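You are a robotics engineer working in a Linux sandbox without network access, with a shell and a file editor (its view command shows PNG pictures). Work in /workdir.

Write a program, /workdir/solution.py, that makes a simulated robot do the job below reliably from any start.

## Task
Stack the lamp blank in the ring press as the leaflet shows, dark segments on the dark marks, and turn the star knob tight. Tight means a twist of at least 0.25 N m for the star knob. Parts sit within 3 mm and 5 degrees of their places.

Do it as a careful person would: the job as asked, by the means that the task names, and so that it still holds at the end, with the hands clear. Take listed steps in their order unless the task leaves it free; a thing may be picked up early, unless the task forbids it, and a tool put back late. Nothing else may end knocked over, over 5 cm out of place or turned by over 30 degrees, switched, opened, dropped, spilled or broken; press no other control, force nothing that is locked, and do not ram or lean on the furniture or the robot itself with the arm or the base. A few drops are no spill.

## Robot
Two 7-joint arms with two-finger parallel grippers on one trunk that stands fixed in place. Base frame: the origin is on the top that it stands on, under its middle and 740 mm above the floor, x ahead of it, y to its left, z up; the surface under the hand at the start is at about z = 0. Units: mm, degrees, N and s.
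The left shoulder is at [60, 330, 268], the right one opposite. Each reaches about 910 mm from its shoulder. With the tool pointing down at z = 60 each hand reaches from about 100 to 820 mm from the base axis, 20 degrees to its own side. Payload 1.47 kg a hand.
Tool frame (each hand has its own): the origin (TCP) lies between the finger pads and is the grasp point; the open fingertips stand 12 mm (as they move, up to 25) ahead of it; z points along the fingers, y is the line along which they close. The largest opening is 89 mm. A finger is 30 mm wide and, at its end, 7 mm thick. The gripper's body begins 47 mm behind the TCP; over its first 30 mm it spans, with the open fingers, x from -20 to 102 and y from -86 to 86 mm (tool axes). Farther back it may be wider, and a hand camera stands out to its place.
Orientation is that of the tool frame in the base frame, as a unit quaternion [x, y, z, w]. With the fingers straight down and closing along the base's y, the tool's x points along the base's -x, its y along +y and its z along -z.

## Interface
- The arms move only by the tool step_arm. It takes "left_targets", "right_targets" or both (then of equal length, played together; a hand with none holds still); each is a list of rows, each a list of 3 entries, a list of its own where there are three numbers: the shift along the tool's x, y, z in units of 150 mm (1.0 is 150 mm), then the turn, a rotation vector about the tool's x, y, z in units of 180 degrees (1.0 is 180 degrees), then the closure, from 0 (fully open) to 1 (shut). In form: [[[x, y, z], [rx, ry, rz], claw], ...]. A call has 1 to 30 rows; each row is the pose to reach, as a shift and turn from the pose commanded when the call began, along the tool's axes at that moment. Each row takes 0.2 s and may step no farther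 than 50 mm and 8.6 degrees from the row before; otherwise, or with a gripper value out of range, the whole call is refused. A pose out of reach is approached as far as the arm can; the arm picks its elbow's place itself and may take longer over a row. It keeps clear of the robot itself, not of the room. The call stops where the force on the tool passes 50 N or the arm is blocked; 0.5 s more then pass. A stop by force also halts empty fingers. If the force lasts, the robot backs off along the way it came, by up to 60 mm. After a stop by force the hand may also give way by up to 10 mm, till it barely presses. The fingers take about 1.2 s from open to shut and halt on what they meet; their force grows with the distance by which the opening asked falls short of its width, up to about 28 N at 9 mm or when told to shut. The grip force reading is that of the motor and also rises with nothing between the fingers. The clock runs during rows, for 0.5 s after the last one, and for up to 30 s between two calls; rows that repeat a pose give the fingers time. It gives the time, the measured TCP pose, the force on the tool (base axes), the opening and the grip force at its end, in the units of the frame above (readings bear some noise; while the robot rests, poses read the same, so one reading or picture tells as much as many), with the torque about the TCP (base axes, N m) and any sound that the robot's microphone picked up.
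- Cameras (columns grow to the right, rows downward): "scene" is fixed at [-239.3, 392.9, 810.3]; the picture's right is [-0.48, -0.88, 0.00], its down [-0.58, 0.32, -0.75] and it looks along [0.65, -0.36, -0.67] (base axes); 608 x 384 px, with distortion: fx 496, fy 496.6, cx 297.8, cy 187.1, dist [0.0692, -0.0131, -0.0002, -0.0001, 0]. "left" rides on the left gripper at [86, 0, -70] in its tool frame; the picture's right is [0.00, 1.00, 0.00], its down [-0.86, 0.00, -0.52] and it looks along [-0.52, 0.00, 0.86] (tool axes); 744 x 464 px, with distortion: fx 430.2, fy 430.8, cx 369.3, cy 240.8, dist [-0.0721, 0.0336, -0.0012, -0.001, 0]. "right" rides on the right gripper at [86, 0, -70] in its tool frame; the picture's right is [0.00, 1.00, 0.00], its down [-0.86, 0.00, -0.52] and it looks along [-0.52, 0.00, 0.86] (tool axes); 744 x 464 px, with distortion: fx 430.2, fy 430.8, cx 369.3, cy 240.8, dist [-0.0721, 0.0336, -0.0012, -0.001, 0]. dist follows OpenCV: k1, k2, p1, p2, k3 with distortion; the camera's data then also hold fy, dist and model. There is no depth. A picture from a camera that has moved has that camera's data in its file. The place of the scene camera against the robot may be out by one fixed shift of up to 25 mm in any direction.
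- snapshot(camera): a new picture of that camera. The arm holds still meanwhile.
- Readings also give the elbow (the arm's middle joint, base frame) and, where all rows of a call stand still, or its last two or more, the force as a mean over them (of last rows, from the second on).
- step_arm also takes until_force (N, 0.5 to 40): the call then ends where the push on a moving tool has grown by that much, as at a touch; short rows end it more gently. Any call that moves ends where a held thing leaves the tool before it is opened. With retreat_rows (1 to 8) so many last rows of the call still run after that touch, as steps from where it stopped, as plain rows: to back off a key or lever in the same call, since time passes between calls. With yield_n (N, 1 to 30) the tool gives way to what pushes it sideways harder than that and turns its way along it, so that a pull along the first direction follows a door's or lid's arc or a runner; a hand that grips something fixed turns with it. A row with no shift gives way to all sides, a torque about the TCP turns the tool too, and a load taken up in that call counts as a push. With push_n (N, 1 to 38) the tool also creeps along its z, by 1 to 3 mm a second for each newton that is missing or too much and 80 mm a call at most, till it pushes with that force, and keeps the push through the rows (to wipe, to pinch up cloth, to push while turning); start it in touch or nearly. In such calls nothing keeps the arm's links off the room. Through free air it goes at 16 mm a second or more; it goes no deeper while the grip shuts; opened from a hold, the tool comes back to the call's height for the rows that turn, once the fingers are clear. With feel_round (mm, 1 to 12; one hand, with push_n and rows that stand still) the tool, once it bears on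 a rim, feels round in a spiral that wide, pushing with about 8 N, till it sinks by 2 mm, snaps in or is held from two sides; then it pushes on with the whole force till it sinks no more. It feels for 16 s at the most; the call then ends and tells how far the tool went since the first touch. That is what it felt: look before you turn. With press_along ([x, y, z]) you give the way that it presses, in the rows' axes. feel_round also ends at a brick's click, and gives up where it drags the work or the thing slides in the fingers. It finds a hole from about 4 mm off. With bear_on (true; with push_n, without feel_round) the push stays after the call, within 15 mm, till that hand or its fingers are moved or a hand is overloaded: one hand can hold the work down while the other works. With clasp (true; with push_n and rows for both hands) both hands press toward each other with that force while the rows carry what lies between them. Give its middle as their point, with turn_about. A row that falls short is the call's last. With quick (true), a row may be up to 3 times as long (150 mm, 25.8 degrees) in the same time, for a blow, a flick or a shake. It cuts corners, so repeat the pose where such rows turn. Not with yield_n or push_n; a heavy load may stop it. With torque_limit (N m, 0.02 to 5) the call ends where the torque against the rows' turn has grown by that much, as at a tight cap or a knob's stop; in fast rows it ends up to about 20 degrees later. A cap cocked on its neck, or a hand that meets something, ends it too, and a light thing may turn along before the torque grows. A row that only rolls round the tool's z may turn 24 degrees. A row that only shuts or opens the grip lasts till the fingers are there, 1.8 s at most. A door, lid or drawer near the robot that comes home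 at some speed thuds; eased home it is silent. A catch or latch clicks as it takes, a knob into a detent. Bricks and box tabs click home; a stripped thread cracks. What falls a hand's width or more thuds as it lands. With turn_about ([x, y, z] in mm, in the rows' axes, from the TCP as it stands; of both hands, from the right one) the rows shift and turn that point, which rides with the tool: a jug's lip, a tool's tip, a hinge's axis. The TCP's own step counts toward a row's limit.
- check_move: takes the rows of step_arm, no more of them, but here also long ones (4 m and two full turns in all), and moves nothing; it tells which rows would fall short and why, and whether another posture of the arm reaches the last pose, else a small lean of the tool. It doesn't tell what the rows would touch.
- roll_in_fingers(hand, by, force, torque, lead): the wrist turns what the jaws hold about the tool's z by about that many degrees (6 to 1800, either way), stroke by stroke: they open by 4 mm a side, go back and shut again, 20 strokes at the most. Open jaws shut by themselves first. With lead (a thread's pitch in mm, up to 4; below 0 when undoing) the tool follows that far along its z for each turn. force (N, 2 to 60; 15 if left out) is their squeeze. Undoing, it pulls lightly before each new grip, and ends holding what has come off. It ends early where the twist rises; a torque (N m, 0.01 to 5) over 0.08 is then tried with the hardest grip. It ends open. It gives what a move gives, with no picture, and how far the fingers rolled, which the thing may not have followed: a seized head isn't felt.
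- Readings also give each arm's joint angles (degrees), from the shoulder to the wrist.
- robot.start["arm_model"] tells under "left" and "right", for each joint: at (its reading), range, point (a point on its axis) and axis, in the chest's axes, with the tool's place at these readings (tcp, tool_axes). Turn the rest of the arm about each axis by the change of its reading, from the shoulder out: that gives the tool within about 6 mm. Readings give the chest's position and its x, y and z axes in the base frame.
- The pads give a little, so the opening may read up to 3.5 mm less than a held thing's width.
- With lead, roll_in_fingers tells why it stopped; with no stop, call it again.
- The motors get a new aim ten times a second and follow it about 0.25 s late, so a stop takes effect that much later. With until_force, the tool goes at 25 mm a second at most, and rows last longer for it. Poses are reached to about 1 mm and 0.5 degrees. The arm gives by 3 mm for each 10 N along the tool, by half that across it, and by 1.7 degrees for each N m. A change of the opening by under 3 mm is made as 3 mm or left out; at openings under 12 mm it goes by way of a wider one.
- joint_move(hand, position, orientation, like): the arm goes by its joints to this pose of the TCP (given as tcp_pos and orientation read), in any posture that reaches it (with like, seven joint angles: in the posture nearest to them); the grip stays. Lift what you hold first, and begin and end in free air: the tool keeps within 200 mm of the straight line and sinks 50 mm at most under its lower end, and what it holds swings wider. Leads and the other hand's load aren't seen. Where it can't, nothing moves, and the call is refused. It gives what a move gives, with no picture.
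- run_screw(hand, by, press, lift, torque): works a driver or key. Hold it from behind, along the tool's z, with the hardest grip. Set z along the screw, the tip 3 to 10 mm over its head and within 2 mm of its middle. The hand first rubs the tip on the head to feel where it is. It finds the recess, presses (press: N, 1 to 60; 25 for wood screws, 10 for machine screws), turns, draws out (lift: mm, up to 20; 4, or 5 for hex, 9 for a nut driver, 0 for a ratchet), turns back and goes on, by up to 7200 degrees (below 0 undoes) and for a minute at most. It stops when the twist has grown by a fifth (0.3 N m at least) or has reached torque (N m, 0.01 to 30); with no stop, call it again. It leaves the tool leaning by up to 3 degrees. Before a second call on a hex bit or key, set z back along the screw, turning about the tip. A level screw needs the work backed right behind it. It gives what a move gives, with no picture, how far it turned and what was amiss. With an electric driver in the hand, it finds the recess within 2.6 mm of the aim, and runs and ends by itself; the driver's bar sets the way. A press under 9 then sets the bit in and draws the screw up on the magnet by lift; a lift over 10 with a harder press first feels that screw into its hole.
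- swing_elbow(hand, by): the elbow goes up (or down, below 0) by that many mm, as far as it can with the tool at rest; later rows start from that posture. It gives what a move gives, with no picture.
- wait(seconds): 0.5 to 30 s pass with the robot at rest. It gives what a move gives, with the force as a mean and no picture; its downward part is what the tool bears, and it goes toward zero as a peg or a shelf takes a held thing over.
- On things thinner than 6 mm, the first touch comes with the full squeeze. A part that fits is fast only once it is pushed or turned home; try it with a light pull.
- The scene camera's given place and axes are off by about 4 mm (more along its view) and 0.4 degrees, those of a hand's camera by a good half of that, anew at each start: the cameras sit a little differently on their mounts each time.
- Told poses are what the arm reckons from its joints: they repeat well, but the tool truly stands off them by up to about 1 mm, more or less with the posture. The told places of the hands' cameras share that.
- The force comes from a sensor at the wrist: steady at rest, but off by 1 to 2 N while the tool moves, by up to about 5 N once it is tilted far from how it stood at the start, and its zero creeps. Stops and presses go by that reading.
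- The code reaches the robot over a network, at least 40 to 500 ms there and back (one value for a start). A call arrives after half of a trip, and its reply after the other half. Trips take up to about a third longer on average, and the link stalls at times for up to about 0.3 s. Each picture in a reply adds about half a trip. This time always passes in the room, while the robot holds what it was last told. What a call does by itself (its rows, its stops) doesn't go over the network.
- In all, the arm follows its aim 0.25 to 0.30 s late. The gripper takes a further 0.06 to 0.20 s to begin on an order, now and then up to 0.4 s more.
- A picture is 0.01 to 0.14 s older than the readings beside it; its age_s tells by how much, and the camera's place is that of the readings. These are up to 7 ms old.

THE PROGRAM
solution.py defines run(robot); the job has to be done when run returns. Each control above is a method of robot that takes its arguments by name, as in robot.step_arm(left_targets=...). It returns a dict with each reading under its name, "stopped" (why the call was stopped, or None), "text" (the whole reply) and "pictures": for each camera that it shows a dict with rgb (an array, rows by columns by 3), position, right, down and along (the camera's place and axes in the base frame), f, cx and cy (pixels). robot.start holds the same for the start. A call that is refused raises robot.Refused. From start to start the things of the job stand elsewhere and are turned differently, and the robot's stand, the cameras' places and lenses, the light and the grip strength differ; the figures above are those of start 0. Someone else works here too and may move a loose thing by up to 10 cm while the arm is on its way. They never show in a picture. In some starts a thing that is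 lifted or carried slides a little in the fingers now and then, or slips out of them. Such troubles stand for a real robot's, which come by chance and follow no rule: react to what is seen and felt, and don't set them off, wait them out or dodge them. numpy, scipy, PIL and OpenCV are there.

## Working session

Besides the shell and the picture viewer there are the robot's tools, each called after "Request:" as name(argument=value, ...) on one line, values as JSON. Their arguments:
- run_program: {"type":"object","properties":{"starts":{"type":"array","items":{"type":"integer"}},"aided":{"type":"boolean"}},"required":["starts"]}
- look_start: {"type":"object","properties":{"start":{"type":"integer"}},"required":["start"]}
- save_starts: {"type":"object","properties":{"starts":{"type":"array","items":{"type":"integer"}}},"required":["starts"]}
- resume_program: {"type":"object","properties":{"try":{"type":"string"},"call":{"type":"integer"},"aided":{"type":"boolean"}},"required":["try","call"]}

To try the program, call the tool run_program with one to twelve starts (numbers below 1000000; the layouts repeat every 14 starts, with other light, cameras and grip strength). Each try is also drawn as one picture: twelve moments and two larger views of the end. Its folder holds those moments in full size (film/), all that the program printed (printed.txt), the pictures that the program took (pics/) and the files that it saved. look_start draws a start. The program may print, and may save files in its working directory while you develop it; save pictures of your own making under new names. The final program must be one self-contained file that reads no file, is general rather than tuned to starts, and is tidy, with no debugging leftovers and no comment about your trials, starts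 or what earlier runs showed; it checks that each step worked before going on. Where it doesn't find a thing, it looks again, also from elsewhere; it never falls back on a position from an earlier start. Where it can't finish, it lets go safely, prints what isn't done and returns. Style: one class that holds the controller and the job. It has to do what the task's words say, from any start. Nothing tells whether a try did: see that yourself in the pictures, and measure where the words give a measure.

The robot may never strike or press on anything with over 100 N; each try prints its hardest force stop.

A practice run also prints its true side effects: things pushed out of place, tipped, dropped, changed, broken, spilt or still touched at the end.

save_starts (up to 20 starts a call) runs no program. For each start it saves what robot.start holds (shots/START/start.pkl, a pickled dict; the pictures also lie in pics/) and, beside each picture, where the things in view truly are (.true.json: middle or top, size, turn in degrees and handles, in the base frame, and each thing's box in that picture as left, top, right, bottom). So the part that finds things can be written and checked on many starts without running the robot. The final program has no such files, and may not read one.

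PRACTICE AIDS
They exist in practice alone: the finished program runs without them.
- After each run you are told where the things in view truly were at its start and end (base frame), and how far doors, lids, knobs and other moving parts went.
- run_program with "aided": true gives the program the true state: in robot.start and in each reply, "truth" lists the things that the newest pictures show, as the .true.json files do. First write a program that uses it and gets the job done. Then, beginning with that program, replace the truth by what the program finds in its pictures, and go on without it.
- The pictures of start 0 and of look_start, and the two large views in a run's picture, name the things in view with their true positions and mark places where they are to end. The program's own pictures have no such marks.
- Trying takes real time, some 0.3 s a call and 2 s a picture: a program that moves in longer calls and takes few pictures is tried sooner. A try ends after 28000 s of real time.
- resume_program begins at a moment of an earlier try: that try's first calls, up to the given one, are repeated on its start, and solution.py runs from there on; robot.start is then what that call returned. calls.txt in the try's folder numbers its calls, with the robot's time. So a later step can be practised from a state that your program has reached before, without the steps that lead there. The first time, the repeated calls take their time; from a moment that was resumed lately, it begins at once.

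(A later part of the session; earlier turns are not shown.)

```bash
cd /workdir && cat conf.json && ls && wc -l src/*.py
```

```text
{"script":"/workdir/s9.py"}
__pycache__
all9.sh
build.py
cam.py
carve.py
collect.py
conf.json
dev.py
devlib.py
ds.py
ed.py
ev.py
kin.py
lamp.py
lamp_safe032.py
lay.py
lg.sh
lk.py
maps.py
meas.py
ov.py
p1.py
p2.py
p3.py
pics
runs
s1.py
s2.py
s2a.py
s3.py
s4.py
s5.py
s6.py
s7.py
s8.py
s9.py
shots
solution.py
src
st
start0
stub.py
t1.py
t10.py
t11.py
t12.py
t13.py
t14.py
t15.py
t16.py
t17.py
t18.py
t19.py
t2.py
t20.py
t21.py
t22.py
t23.py
t24.py
t25.py
t26.py
t27.py
t28.py
t29.py
t3.py
t30.py
t31.py
t32.py
t33.py
t34.py
t35.py
t36.py
t37.py
t38.py
t39.py
t4.py
t40.py
t41.py
t42.py
t5.py
t6.py
t7.py
t8.py
t9.py
truth.py
v.py
   329 src/a_geo.py
   119 src/b_vis.py
   168 src/c_fit.py
   465 src/d_find.py
   284 src/e_plan.py
   401 src/f_job.py
   560 src/g_work.py
  2326 total
```

```bash
cd /workdir && cat src/a_geo.py src/e_plan.py
```

```text
"""Stacks the lamp blank in the ring press and turns the star knob tight.

Lengths are in mm, angles in degrees, forces in N; a pose is a 4 x 4 matrix in the base frame.
"""
from itertools import islice, product
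from types import SimpleNamespace as Record

import cv2
import numpy as np
from scipy.spatial import ConvexHull
from scipy.spatial.transform import Rotation

# ---------------------------------------------------------------- the press and the parts

PLATE_HALF, PLATE_TOP, FENCE_TOP, ROD_RADIUS, ROD_TOP = (115.0, 105.0), 18.0, 25.3, 5.0, 160.5
HUB_APOTHEM, FENCE_INNER, FENCE_OUTER, SLOT_RADIUS = 44.0, 76.0, 88.0, 60.0
TAN_OCTANT = np.tan(np.pi / 8)
HOLE_RADIUS = 5.4

# Colours are ranges of brightness (the table's is 1), of yellowness and of the redness that goes beyond it.
DARK_WOOD, PALE_WOOD = ((0.08, 1.25), (0.02, 0.28), (0.022, 0.15)), ((0.6, 2.6), (0.05, 0.22), (-0.05, 0.022))
KINDS = {
    'dark segment': Record(width=30.0, height=26.0, colour=DARK_WOOD),
    'pale segment': Record(width=30.0, height=26.0, colour=PALE_WOOD),
    'shoulder disc': Record(width=53.0, height=36.0, colour=((0.1, 1.4), (0.09, 0.36), (0.03, 0.2))),
    'large ring': Record(width=58.0, height=20.0, colour=PALE_WOOD),
    'middle ring': Record(width=50.0, height=20.0, colour=((0.2, 1.4), (0.0, 0.22), (0.16, 0.45))),
    'small ring': Record(width=42.0, height=20.0, colour=DARK_WOOD),
    'washer': Record(width=36.0, height=9.0, colour=((0.3, 3.0), (-0.08, 0.15), (-0.08, 0.07))),
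    'star knob': Record(width=56.0, height=30.0, colour=((0.0, 1.2), (-0.06, 0.14), (-0.06, 0.07))),
}
ORDER = ['dark segment'] * 4 + ['pale segment'] * 4 + list(KINDS)[2:]
WOODEN = list(KINDS)[:6]
DISC_RADIUS, DISC_PLATE = 78.0, 16.0
KNOB_TIP, KNOB_VALLEY, KNOB_HUB, KNOB_NECK = 27.5, 19.0, 11.0, 15.0
THREAD_PITCH = 1.5
CARD_WIDTH, CARD_FACE, CARD_FOOT, CARD_FOLD = 420.0, 297.0, 193.0, 60.0

# ---------------------------------------------------------------- the robot

HANDS = ('left', 'right')
SHOULDER = {'left': np.array([60.0, 330.0, 268.0]), 'right': np.array([60.0, -330.0, 268.0])}
JOINT_SIGN = {'left': np.array([-1, 1, -1, 1, -1, 1, -1.0]), 'right': np.ones(7)}
JOINT_RANGE = np.array([[-175, 175], [-116, 118], [-175, 175], [-3, 181], [-175, 175], [-95, 178], [-175, 175.0]])
UPPER_ARM, FOREARM, HAND = np.array([52.5, 0, 293]), np.array([-77.5, 0, 342.5]), np.array([-76, 0, 246.8])
FULL_OPENING = 89.0
CAMERA_PLACE, CAMERA_AXIS = np.array([85.7, 0, -70.3]), np.array([-0.52, 0, 0.854])

# Balls that cover the left arm: link, centre in the link's axes, radius. The right arm is its mirror image.
ARM_BALLS = np.array([
    (0, 0, 0, -215, 58), (0, 0, 0, -150, 55), (0, 0, 0, -80, 55), (0, 0, 0, 0, 56), (0, 0, -45, 0, 54),
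    (1, 0, -82, 0, 60), (1, 0, -84, 55, 54), (1, 0, -82, 105, 54), (1, 0, -45, 105, 52), (1, 0, 0, 105, 56),
    (1, 0, 0, 165, 50), (2, -52, 0, -85, 48), (2, -40, -12, -40, 55), (2, 0, -18, 0, 56), (3, 0, 62, 0, 54),
    (3, -40, 68, 45, 46), (3, -77, 60, 92, 52), (3, -77, 0, 95, 50), (3, -77, 0, 150, 46), (4, 0, 0, -150, 46),
    (4, 0, 25, -100, 42), (4, 0, 50, -52, 38), (4, 0, 48, 0, 44), (5, 0, 0, 0, 44), (5, -40, 0, 5, 48),
    (5, -76, 0, 0, 50), (5, -76, 0, 50, 44), (5, -76, 0, 90, 42)], float)
BALL_LINK = ARM_BALLS[:, 0].astype(int)


# ---------------------------------------------------------------- geometry

def turn(axis, angle):
    """Rotation matrices about axis 0, 1 or 2 for any array of angles."""
    angle = np.radians(angle)
    i, j = (axis + 1) % 3, (axis + 2) % 3
    out = np.zeros(np.shape(angle) + (3, 3))
    out[..., axis, axis] = 1
    out[..., i, i] = out[..., j, j] = np.cos(angle)
    out[..., j, i] = np.sin(angle)
    out[..., i, j] = -out[..., j, i]
    return out


def wrap(angle, period=360.0):
    return (angle + period / 2) % period - period / 2


def norm(vectors):
    return np.sqrt((np.asarray(vectors) ** 2).sum(-1))


def pose(place=(0, 0, 0), axes=np.eye(3)):
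    out = np.eye(4)
    out[:3, :3], out[:3, 3] = axes, place
    return out


def flat_pose(x, y, yaw=0.0, z=0.0):
    return pose((x, y, z), turn(2, yaw))


def twist_pose(six):
    return pose(six[:3], Rotation.from_rotvec(six[3:], degrees=True).as_matrix())


def levelled(frame):
    return flat_pose(*frame[:2, 3], yaw_of(frame), frame[2, 3])


def inverse(frame):
    return pose(-frame[:3, 3] @ frame[:3, :3], frame[:3, :3].T)


def carry(frame, points):
    return np.asarray(points, float) @ frame[:3, :3].T + frame[:3, 3]


def shifted(frame, by):
    return pose(frame[:3, 3] + by, frame[:3, :3])


def raised(frame, by):
    return shifted(frame, (0, 0, by))


def yaw_of(frame):
    return np.degrees(np.arctan2(frame[1, 0], frame[0, 0]))


def tilt_of(frame):
    return np.degrees(np.arccos(np.clip(frame[2, 2], -1, 1)))


def on_table(frame):
    """Whether a part's pose is that of one lying flat on the table."""
    return tilt_of(frame) < 5 and frame[2, 3] < 4


def turn_between(one, other):
    return np.degrees(np.arccos(np.clip(((one[:3, :3] * other[:3, :3]).sum() - 1) / 2, -1, 1)))


def moved_by(one, other):
    """How far a part's rim moves from one pose to another."""
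    corners = box_corners((-20, -20, 0), (20, 20, 25))
    return norm(carry(one, corners) - carry(other, corners)).max()


def apart(one, other):
    """Distance of two poses as seen from above."""
    return norm(one[:2, 3] - other[:2, 3])


def tool_axes(yaw, lean=0.0):
    """Fingers down; a positive lean tips the hand toward yaw, which brings its camera over the fingertips."""
    return turn(2, yaw) @ np.diag([-1.0, 1.0, -1.0]) @ turn(1, lean)


def circle(radius, count=24):
    angle = np.arange(count) * 2 * np.pi / count
    return np.stack([np.cos(angle), np.sin(angle)], 1) * np.reshape(radius, (-1, 1))


def oblong(half_x, half_y):
    return np.array([(-1, -1), (1, -1), (1, 1), (-1, 1.0)]) * (half_x, half_y)


def octagon(apothem):
    return circle(apothem / np.cos(np.pi / 8), 8) @ turn(2, 22.5)[:2, :2].T


def trapezium(inner, outer, inset=0.0):
    near, far = inner * TAN_OCTANT - inset, outer * TAN_OCTANT - inset
    return np.array([(inner, -near), (outer, -far), (outer, far), (inner, near)])


def at_height(outline, z):
    return np.c_[outline, np.full(len(outline), z)]


def prisms(kind):
    """A part's shape from its foot up, as (outline, bottom, top). A segment's x points away from the rod."""
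    size = KINDS[kind]
    if 'segment' in kind:
        return [(trapezium(45, 75) - (SLOT_RADIUS, 0), 0, size.height)]
    if kind == 'shoulder disc':
        return [(circle(DISC_RADIUS, 48), 0, DISC_PLATE), (circle(size.width / 2, 36), DISC_PLATE, size.height)]
    if kind == 'star knob':
        lobes = np.tile([KNOB_TIP, KNOB_TIP - 1.2, KNOB_VALLEY + 1, KNOB_VALLEY, KNOB_VALLEY + 1, KNOB_TIP - 1.2], 6)
        return [(circle(KNOB_HUB), 0, KNOB_NECK), (circle(lobes, 36), KNOB_NECK, size.height)]
    return [(circle(size.width / 2, 36), 0, size.height)]


MARKS = [trapezium(47, 73, 2) @ turn(2, 90 * k)[:2, :2].T for k in range(4)]
FENCES = [trapezium(FENCE_INNER, FENCE_OUTER) @ turn(2, 45 * k)[:2, :2].T for k in range(8)]
PRESS_PRISMS = ([(oblong(*PLATE_HALF), 0, PLATE_TOP)] + [(mark, PLATE_TOP, PLATE_TOP + 0.1) for mark in MARKS]
                + [(outline, PLATE_TOP, FENCE_TOP) for outline in FENCES + [octagon(HUB_APOTHEM)]])


def placed(shape, frame):
    """The prisms of a thing that lies flat, in the base frame."""
    return [(carry(frame, at_height(outline, 0))[:, :2], frame[2, 3] + bottom, frame[2, 3] + top)
            for outline, bottom, top in shape]


def box_corners(low, high):
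    return np.array([(x, y, z) for x in (low[0], high[0]) for y in (low[1], high[1]) for z in (low[2], high[2])], float)


# ---------------------------------------------------------------- kinematics

def link_frames(hand, joints):
    """Origins and axes of the seven links; the last is the tool frame."""
    angles = np.asarray(joints, float) * JOINT_SIGN[hand] + (0, 0, 0, 0, 0, 0, 180)
    axes = [turn(2, angles[..., 0])]
    for k in range(1, 7):
        axes.append(axes[-1] @ turn(2 - k % 2, angles[..., k]))
    shoulder = SHOULDER[hand] + 0 * angles[..., :3]
    elbow = shoulder + axes[2] @ UPPER_ARM
    wrist = elbow + axes[3] @ FOREARM
    tcp = wrist + axes[5] @ HAND
    return np.stack([shoulder, shoulder, elbow, elbow, wrist, wrist, tcp], -2), np.stack(axes, -3)


def tool_pose(hand, joints):
    origins, axes = link_frames(hand, joints)
    return pose(origins[6], axes[6])


def postures(hand, tool, rolls=np.arange(-168, 169, 3.0), margin=6.0):
    """All sets of joint angles that reach a tool pose, for the given values of the last joint."""
    t7 = rolls * JOINT_SIGN[hand][6]
    r6 = tool[:3, :3] @ turn(2, -t7 - 180)
    back = np.einsum('nij,ni->nj', r6, SHOULDER[hand] - tool[:3, 3] + r6 @ HAND)
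    upper, fore = norm(UPPER_ARM), norm(FOREARM)
    cosine = (norm(back) ** 2 - upper ** 2 - fore ** 2) / (2 * upper * fore)
    t7, r6, back, cosine = (a[np.abs(cosine) < 1] for a in (t7, r6, back, cosine))
    t4 = np.degrees(np.arccos(cosine) + np.arctan2(UPPER_ARM[0], UPPER_ARM[2]) - np.arctan2(FOREARM[0], FOREARM[2]))
    chord = -(FOREARM + turn(1, -t4) @ UPPER_ARM)
    cosine = chord[:, 2] / np.hypot(back[:, 0], back[:, 2])
    t7, r6, back, t4, chord, cosine = (np.concatenate([a[np.abs(cosine) < 1]] * 2)
                                       for a in (t7, r6, back, t4, chord, cosine))
    t6 = np.degrees(np.arccos(cosine) * np.repeat([1, -1], len(t7) // 2) - np.arctan2(back[:, 0], back[:, 2]))
    t6 = wrap(t6 - 40) + 40
    back = np.einsum('nij,nj->ni', turn(1, t6), back)
    t5 = wrap(np.degrees(np.arctan2(0, chord[:, 0]) - np.arctan2(back[:, 1], back[:, 0])))
    r3 = r6 @ turn(1, -t6) @ turn(2, -t5) @ turn(1, -t4)
    t1 = np.degrees(np.arctan2(r3[:, 1, 2], r3[:, 0, 2]))
    t2 = np.degrees(np.arccos(np.clip(r3[:, 2, 2], -1, 1)))
    t3 = np.degrees(np.arctan2(r3[:, 2, 1], -r3[:, 2, 0]))
    joints = np.vstack([np.c_[t1, t2, t3, t4, t5, t6, t7],
                        np.c_[wrap(t1 + 180), -t2, wrap(t3 + 180), t4, t5, t6, t7]]) * JOINT_SIGN[hand]
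    return joints[((joints > JOINT_RANGE[:, 0] + margin) & (joints < JOINT_RANGE[:, 1] - margin)).all(1)]


def fingertip(opening):
    """How far the fingertips stand ahead of the TCP."""
    return -30 + np.sqrt(55 ** 2 - (opening / 2 - 9) ** 2)


def finger_boxes(opening):
    """The two fingers and their linkages as boxes (low corner, high corner) in tool axes."""
    tip, inner = fingertip(opening), opening / 2
    boxes = []
    for half, near, far, back, front in ((15, 0, 7, 11, 0), (15, 0, 14, 41, 11), (9, 2, 28, 56, 38), (8, 8, 42, 68, 52),
                                         (8, 16, 55 - 0.13 * opening, 86, 66)):
        for side in (1, -1):
            low, high = sorted((side * (inner + near), side * (inner + far)))
            boxes.append(((-half, low, tip - back), (half, high, tip - front)))
    return boxes


BODY_BOXES = [((-20, -52, -80), (27, 52, -47)), ((-56, -30, -120), (-20, 30, -80)), ((-32, -50, -150), (36, 50, -80)),
              ((72, -14, -98), (106, 14, -68)), ((36, -12, -128), (76, 12, -92))]


def arm_balls(hand, joints):
    origins, axes = link_frames(hand, joints)
    local = ARM_BALLS[:, 1:4] * (1, 1 if hand == 'left' else -1, 1)
    return origins[..., BALL_LINK, :] + np.einsum('...nij,nj->...ni', axes[..., BALL_LINK, :, :], local)


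# ---------------------------------------------------------------- obstacles

def solid(frame, half, radius=0.0, skin=0.0):
    """A box whose upright edges are rounded; with no width, a cylinder of that radius. A skin adds to it all round."""
    return Record(frame=frame, half=np.array(half, float), radius=radius, skin=skin)


def post(x, y, radius, top, bottom=0.0, skin=0.0):
    return solid(flat_pose(x, y, z=(top + bottom) / 2), (0, 0, (top - bottom) / 2), radius, skin)


def gap_to(body, points):
    """Signed distance of points from a solid."""
    beyond = np.abs((points - body.frame[:3, 3]) @ body.frame[:3, :3]) - body.half
    x, y, z = beyond[..., 0], beyond[..., 1], beyond[..., 2]
    side = np.hypot(np.maximum(x, 0), np.maximum(y, 0)) + np.minimum(np.maximum(x, y), 0) - body.radius
    return np.hypot(np.maximum(side, 0), np.maximum(z, 0)) + np.minimum(np.maximum(side, z), 0) - body.skin


def solid_corners(body):
    rim = np.vstack([circle(body.radius, 12) + body.half[:2] * (i, j) for i in (1, -1) for j in (1, -1)])
    return carry(body.frame, np.vstack([at_height(rim, body.half[2]), at_height(rim, -body.half[2])]))


def part_solids(kind, frame):
    if kind == 'leaflet':
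        return card_solids(frame)
    if 'segment' in kind:
        return [solid(frame @ pose((0, 0, 13)), (15, 31, 13))]
    return [solid(frame @ pose((0, 0, (top + bottom) / 2)), (0, 0, (top - bottom) / 2), norm(outline).max())
            for outline, bottom, top in prisms(kind)]


def press_solids(frame):
    x, y = frame[:2, 3]
    return [solid(raised(frame, PLATE_TOP / 2), (*PLATE_HALF, PLATE_TOP / 2)),
            post(x, y, FENCE_OUTER + 7, FENCE_TOP), post(x, y, ROD_RADIUS, ROD_TOP)]


def card_solids(frame):
    """The leaflet: a foot along its -x from the fold, which is its y axis, and a face that leans over the foot."""
    face = frame @ pose((0, 0, 7), turn(1, CARD_FOLD))
    return [solid(face @ pose((-CARD_FACE / 2, 0, 0)), (CARD_FACE / 2, CARD_WIDTH / 2, 3)),
            solid(frame @ pose((-CARD_FOOT / 2, 0, 1)), (CARD_FOOT / 2, CARD_WIDTH / 2, 2))]


# The leaflet's pose where it lies pitched like a tent with its fold over the origin, and the room that it then takes.
TENT = pose((0, 0, 191), turn(1, 261))
TENT_ROOM = solid(pose((-105, 0, 95)), (135, CARD_WIDTH / 2, 95))

TRUNK = [post(0, 0, 46, 48), solid(pose((-10, 0, 78)), (82, 31, 34)),
         solid(pose((-77.5, 0, 410), turn(1, -14.5)), (0, 0, 335), 23), solid(pose((-170, 0, 800)), (80, 80, 80))]
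PEDESTALS = {hand: [post(*SHOULDER[hand][:2], 65, 14), post(*SHOULDER[hand][:2], 49, 210),
                    solid(flat_pose(*SHOULDER[hand][:2] - (70, 0), z=35), (30, 25, 25))] for hand in HANDS}
FIXTURES = PEDESTALS['left'] + PEDESTALS['right'] + TRUNK
# The robot keeps its hands 20 mm off a hull round each pedestal.
HULLS = [post(*SHOULDER[hand][:2], radius, top, skin=14.8) for hand in HANDS for radius, top in ((61, 77), (49.5, 210))]


# ---------------------------------------------------------------- keeping clear

HOVER = 62.0
JOINT_WEIGHT = np.array([1.0, 1.2, 0.8, 0.8, 0.45, 0.5, 0.25])
# Between its ends a path keeps off the joints' stops, and the upper arm doesn't lean far back.
VIA_RANGE = np.array([(-163, -55, -163, 9, -163, -83, -163), (163, 106, 163, 169, 163, 166, 163)])
TABLE = solid(pose((0, 0, -500)), (3000, 3000, 500))
CEILING = solid(pose((0, 0, 1350)), (3000, 3000, 500))


def hand_balls(opening):
    """Balls that cover a gripper and its camera, as rows of centre (tool axes) and radius."""
    side = np.array([(0, 24, -126, 42), (3, 27, -75, 42), (0, opening / 2 + 28, -52, 26), (0, opening / 2 + 10, -20, 23),
                     (0, opening / 2 + 5, fingertip(opening) - 12, 20)])
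    return np.vstack([side, side * (1, -1, 1, 1), [(-32, 0, -100, 42), (89, 0, -83, 27), (56, 0, -110, 29)]])


def load_balls(bodies):
    """Balls that cover held solids, which are given in tool axes."""
    rows = []
    for body in bodies:
        half = body.half + (body.radius, body.radius, 0)
        counts = np.ceil(half / 22).astype(int)
        cells = (np.indices(counts).reshape(3, -1).T * 2 + 1 - counts) * half / counts
        cells = cells[gap_to(solid(np.eye(4), body.half, body.radius), cells) < 2]
        rows.append(np.c_[carry(body.frame, cells), np.full(len(cells), 0.8 * norm(half / counts))])
    return np.vstack(rows + [np.zeros((0, 4))])


def hand_points(opening):
    """Points that cover the surface of a gripper and its camera, in tool axes."""
    points = []
    for low, high in finger_boxes(opening) + BODY_BOXES:
        lines = [np.linspace(a, b, int((b - a) / 9) + 2) for a, b in zip(low, high)]
        grid = np.stack(np.meshgrid(*lines), -1).reshape(-1, 3)
        points.append(grid[((grid == low) | (grid == high)).any(1)])
    return np.vstack(points)


def part_points(kind):
    return np.vstack([edges_of(outline, z, 6)[:, :3] for outline, bottom, top in prisms(kind) for z in (bottom, top)]
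                     + [at_height(outline, top) for outline, _, top in prisms(kind)])


def all_balls(hand, joints, carried):
    """Centres and radii of the balls of an arm and of those that it carries."""
    origins, axes = link_frames(hand, joints)
    centres = origins[..., None, 6, :] + np.einsum('...ij,nj->...ni', axes[..., 6, :, :], carried[:, :3])
    return np.concatenate([arm_balls(hand, joints), centres], -2), np.r_[ARM_BALLS[:, 4], carried[:, 3]]


def make_gauge(hand, keep_off, carried, other=None):
    """A function that tells, for sets of joint angles, by how much each ball is farther than need be from each
    obstacle. keep_off lists (solid, distance); other holds the balls of the other arm."""
    links = np.r_[BALL_LINK, np.full(len(carried), 6)]
    moving = np.arange(len(links)) > 3
    one, two = np.nonzero((links[:, None] < 2) & (links > 3) | (links[:, None] == 3) & (links == 6))

    def gauge(joints):
        centres, radii = all_balls(hand, np.atleast_2d(joints), carried)
        slack = [norm(centres[:, one] - centres[:, two]) - radii[one] - radii[two] - 8]
        centres, radii = centres[:, moving], radii[moving]
        slack += [gap_to(body, centres) - radii - distance for body, distance in keep_off]
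        if other is not None:
            slack.append((norm(centres[:, :, None] - other[0][3:]) - other[1][3:]).min(2) - radii - 28)
        return np.concatenate(slack, 1)
    return gauge


def joint_distance(one, other):
    return norm((np.asarray(one) - other) * JOINT_WEIGHT)


def nearness(one, other):
    """1 for the same posture, falling to 0 for quite different ones."""
    return np.exp(-(joint_distance(one, other) / 28) ** 2)


def strain(joints):
    """A cost for joints near their stops and for an arm near full stretch."""
    room = np.minimum(joints - JOINT_RANGE[:, 0], JOINT_RANGE[:, 1] - joints)
    return (np.maximum(32 - room, 0) ** 2).sum(-1) / 12 + np.maximum(50 - joints[..., 3], 0) ** 2 / 10


def find_path(gauge, start, goals, random, rounds=500):
    """Joint angles that lead by straight steps from start to one of the goals, or None.

    What is too near an obstacle at either end may stay that near, but come no nearer.
    """
    floor = np.minimum(0, np.minimum(gauge(start)[0], gauge(goals).min(0)) - 1.5)

    def free_part(a, b):
        line = np.linspace(a, b, int(joint_distance(a, b) / 1.5) + 2)[1:]
        blocked = np.flatnonzero((gauge(line) < floor).any(1))
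        return line if len(blocked) == 0 else line[:max(blocked[0] - 1, 0)], len(blocked) == 0

    def grow(tree, target):
        near = tree[int(np.argmin(joint_distance([path[-1] for path in tree], target)))]
        line, whole = free_part(near[-1], target)
        if len(line):
            tree.append(near + [line[-1]])
        return len(line) > 0, whole

    for goal in goals:
        if free_part(start, goal)[1]:
            return [start, goal]
    trees = [[[start]], [[goal] for goal in goals]]
    for k in range(rounds):
        between = start + (goals[random.integers(len(goals))] - start) * random.random()
        target = between + random.normal(size=7) * min(8 + 0.25 * k, 70) / JOINT_WEIGHT ** 0.5
        one, other = trees[k % 2], trees[1 - k % 2]
        if grow(one, np.clip(target, *VIA_RANGE))[0] and grow(other, one[-1][-1])[1]:
            path = trees[0][-1] + trees[1][-1][-2::-1]
            break
    else:
        return None
    for _ in range(40):
        if len(path) > 2:
            i, j = sorted(random.choice(len(path) - 1, 2, replace=False))
            a, b = (path[n] + (path[n + 1] - path[n]) * random.random() for n in (i, j))
            if free_part(a, b)[1]:
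                path = path[:i + 1] + [a, b] + path[j + 1:]
    short = [0]
    while short[-1] < len(path) - 1:
        short.append(next(j for j in range(len(path) - 1, short[-1], -1)
                          if j == short[-1] + 1 or free_part(path[short[-1]], path[j])[1]))
    return [path[n] for n in short]


def lowered(hand, joints, in_tool, z):
    """The nearest posture in which a load hangs level with its foot at z, over the same place; else the same one."""
    load = tool_pose(hand, joints) @ in_tool
    tipping = np.cross(load[:3, 2], (0, 0, 1))
    tool = pose((*load[:2, 3], z), Rotation.from_rotvec(tipping).as_matrix() @ load[:3, :3]) @ inverse(in_tool)
    near = np.vstack([postures(hand, tool, joints[6] + np.arange(-30, 31, 2.0), 12), np.full(7, 1e3)])
    distances = joint_distance(near, joints)
    return near[distances.argmin()] if distances.min() < 70 else joints


def low_path(hand, gauge, path, in_tool):
    """Bends a path so that its load stays level and low, as far as that leaves the path free."""
    points = [path[0]]
    for start, end in zip(path, path[1:]):
        length = norm(np.diff(link_frames(hand, np.linspace(start, end, 20))[0][:, 6], axis=0)).sum()
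        points += list(np.linspace(start, end, int(max(length / 130, joint_distance(start, end) / 45)) + 2)[1:])
    first, last = (tool_pose(hand, joints) @ in_tool for joints in (path[0], path[-1]))
    floor = np.minimum(0, gauge(np.array(points)).min(0) - 3)
    for k in list(range(1, len(points) - 1)) * 2:
        load = tool_pose(hand, points[k]) @ in_tool
        z = max([HOVER + 8] + [end[2, 3] + 40 - apart(load, end) for end in (first, last) if end[2, 3] > 2 * HOVER])
        for height in z + np.array([0, 30, 70, 120]):
            joints = lowered(hand, points[k], in_tool, height) if height < load[2, 3] + 10 else points[k]
            if (gauge(np.linspace(joints, [points[k - 1], points[k + 1]], 12).reshape(-1, 7)) >= floor).all():
                points[k] = joints
                break
    return points


def hand_gap(tools, points, bodies):
    """The least distance of tool points from solids, on the straight way through some tool poses."""
    cloud = [carry(tools[0], points)]
    for start, end in zip(tools, tools[1:]):
        count = int(norm(end[:3, 3] - start[:3, 3]) / 14) + 1
        cloud += list(np.linspace(carry(start, points), carry(end, points), count + 1)[1:])
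    cloud = np.vstack(cloud)
    middle = (cloud.min(0) + cloud.max(0)) / 2
    extent = norm(cloud - middle).max()
    return min([gap_to(body, cloud).min() for body in bodies if gap_to(body, middle) < extent + 20], default=20.0)


# ---------------------------------------------------------------- places to look from

def viewing_pose(target, yaw, lean, distance):
    """A tool pose in which the hand's camera looks at a point from a distance."""
    axes = tool_axes(yaw, lean)
    return pose(target - axes @ (distance * CAMERA_AXIS + CAMERA_PLACE), axes)


def sureness(eye, places):
    """The chance that a part in plain view at each of some places is found."""
    return 0.97 - 0.8 * ramp(norm(places - eye), 400, 900)


def in_sight(tool, places, bodies):
    """For each of some places, the chance that a part there is found from a tool pose, with solids in the way."""
    eye = carry(tool, CAMERA_PLACE)
    x, y, z = ((places - eye) @ tool[:3, :3] @ turn(1, -31.3)).T
    inside = np.flatnonzero((np.abs(y) < 0.75 * z) & (x < 0.45 * z) & (x > -0.3 * z))
    sights = np.linspace(places[inside], eye, 12)[1:]
    free = np.min([gap_to(body, sights).min(0) for body in bodies], 0) > 12
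    return np.isin(np.arange(len(places)), inside[free]) * sureness(eye, places)


# ---------------------------------------------------------------- grips

def make_grip(kind, centre, across, width, lean, depth, short=False):
    """A grip that closes along the direction across, with the pads' lowest corner that deep under the part's top.
    Its tool pose is in the part's frame. The middle of what the pads cover lies at centre; in a short grip only their
    front reaches it. Its doubt is a cost for all that makes it less sure. Where the hand can't lean that far on the
    table, the part is put down on an edge, in the pose rest, and falls flat from there."""
    axes, usual = tool_axes(across - 90, lean), min(KINDS[kind].height - 1.8, 15.5)
    x, back = np.meshgrid(np.linspace(-15, 15, 31), np.arange(41.0))
    pad = np.c_[x.ravel(), 0 * x.ravel(), fingertip(width) - back.ravel()] @ axes.T
    lowest = pad[pad[:, 2].argmin()]
    covered = pad[np.abs(pad[:, 2] - lowest[2] - depth + 12) < 12]
    middle = lowest - 3 * turn(2, across - 90)[:, 0] if short else (covered.min(0) + covered.max(0)) / 2
    doubt = 1.5 * abs(lean - 36) * (kind != 'star knob' or lean != 0) + 40 * (width > KINDS[kind].width) + 30 * short
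    rest = pose(axes=tool_axes(across - 90, np.clip(lean, -25, 63)) @ axes.T)
    doubt += 9 * max(usual - depth, 0) + 2 * max(tilt_of(rest) - 27, 0)
    corners = np.vstack([at_height(outline, bottom) for outline, bottom, _ in prisms(kind)])
    return Record(tool=pose((*(centre - middle[:2]), KINDS[kind].height - depth - lowest[2]), axes), width=width,
                  lean=lean, doubt=doubt, rest=raised(rest, -carry(rest, corners)[:, 2].min()))


def fitting_grips(kind):
    """The grips with which a part can be put in the press; the hand leans so that it passes the rod."""
    size, middle = KINDS[kind], np.zeros(2)
    if 'segment' in kind:
        return [make_grip(kind, np.array([0, side * aside]), 90 + 90 * side, size.width, lean, depth) for side in (-1, 1)
                for lean, depth, aside in ((36, 15.5, 0), (45, 15.5, 0), (55, 8, 13))]
    if kind == 'star knob':
        return [make_grip(kind, middle, 30, size.width, 0, 16)]
    return [make_grip(kind, middle, 0, size.width, lean, min(size.height - 1.8, 17)) for lean in (41, 50)]


def fetching_grips(kind):
    """All grips that can move a part about the table, the surest first."""
    size = KINDS[kind]
    holds = [(np.zeros(2), across, size.width) for across in ((30, 0) if kind == 'star knob' else (0,))]
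    if 'segment' in kind:
        holds = [(np.array(centre), across + half_turn, width) for half_turn in (0, 180) for centre, across, width in
                 (((0, 0), 0, 30), ((4, 4.6), 67.5, 57.4), ((4, -4.6), 112.5, 57.4), ((13, 0), 90, 62))]
    depths = {min(size.height - 1.8, depth) for depth in (17 if kind == 'shoulder disc' else 20, 13, 7)}
    grips = [make_grip(kind, *hold, lean, depth, short) for hold in holds for lean in (-25, 0, 20, 38, 48, 56, 63, 77, 89)
             for depth in depths for short in (False, True)[:1 + (30 < lean < 70 and depth > 7)]]
    # These are for a segment that stands on its broad side, and for the knob on its rim or upside down.
    grips += [make_grip(kind, np.array([16.5, 0]), 270, 61, 89, 24, True)] * ('segment' in kind)
    grips += [make_grip(kind, *hold, lean, depth) for hold in holds * (kind == 'star knob')
              for lean, depth in ((-48, 20), (-89, 20), (150, 51.5))]
    return sorted(grips, key=lambda grip: grip.doubt)


def card_grips():
    """The grips that take the leaflet's face by a side edge, abreast of its centre of weight."""
    face = card_solids(np.eye(4))[0].frame
    return [Record(tool=face @ pose((CARD_FACE / 2 - 75, end * (CARD_WIDTH / 2 - 13), 0),
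                                    turn(2, -end * lean) @ turn(0, 90 * end) @ turn(2, roll)), width=2.5, rest=TENT)
            for end, lean, roll in product((1, -1), (-15, 10, 28, 45), (0, 180))]


def card_way(tool):
    """The tool poses by which a hand comes along its fingers to a grip on the leaflet and lifts it."""
    return [tool @ pose((0, 0, -70)), tool, raised(tool, HOVER)]


def symmetries(kind, step=20):
    """Turns about its own axis that leave a part looking the same."""
    return (0,) if 'segment' in kind else range(0, 360, 60) if kind == 'star knob' else range(0, 360, step)


def like_poses(part, step=20):
    """The poses that a part can be taken to have; for one that stands on edge, either face may count as its top."""
    flipped = part.frame @ pose((0, 0, KINDS[part.kind].height), turn(0, 180))
    frames = [part.frame] + [flipped] * bool(len(prisms(part.kind)) == 1 and tilt_of(flipped) < 130)
    return [frame @ flat_pose(0, 0, yaw) for frame in frames for yaw in symmetries(part.kind, step)]


def load_of(hand, kind, grip):
    """A thing as a hand holds it with a grip; its frame is in tool axes."""
    return Record(hand=hand, kind=kind, frame=inverse(grip.tool), width=grip.width, rest=grip.rest)


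def footing(load):
    """The frame, in tool axes, that lies flat on the table when a load is put down."""
    return load.frame @ inverse(load.rest)


def way_off(tool, slant):
    """The shift that lifts a hand off a part along the pads: straight up, or with a slant also back along the fingers."""
    away = np.array([*(slant * -tool[:2, 2]), 1])
    away -= (away @ tool[:3, 1]) * tool[:3, 1]
    return away * HOVER / max(away[2], 0.6)
```

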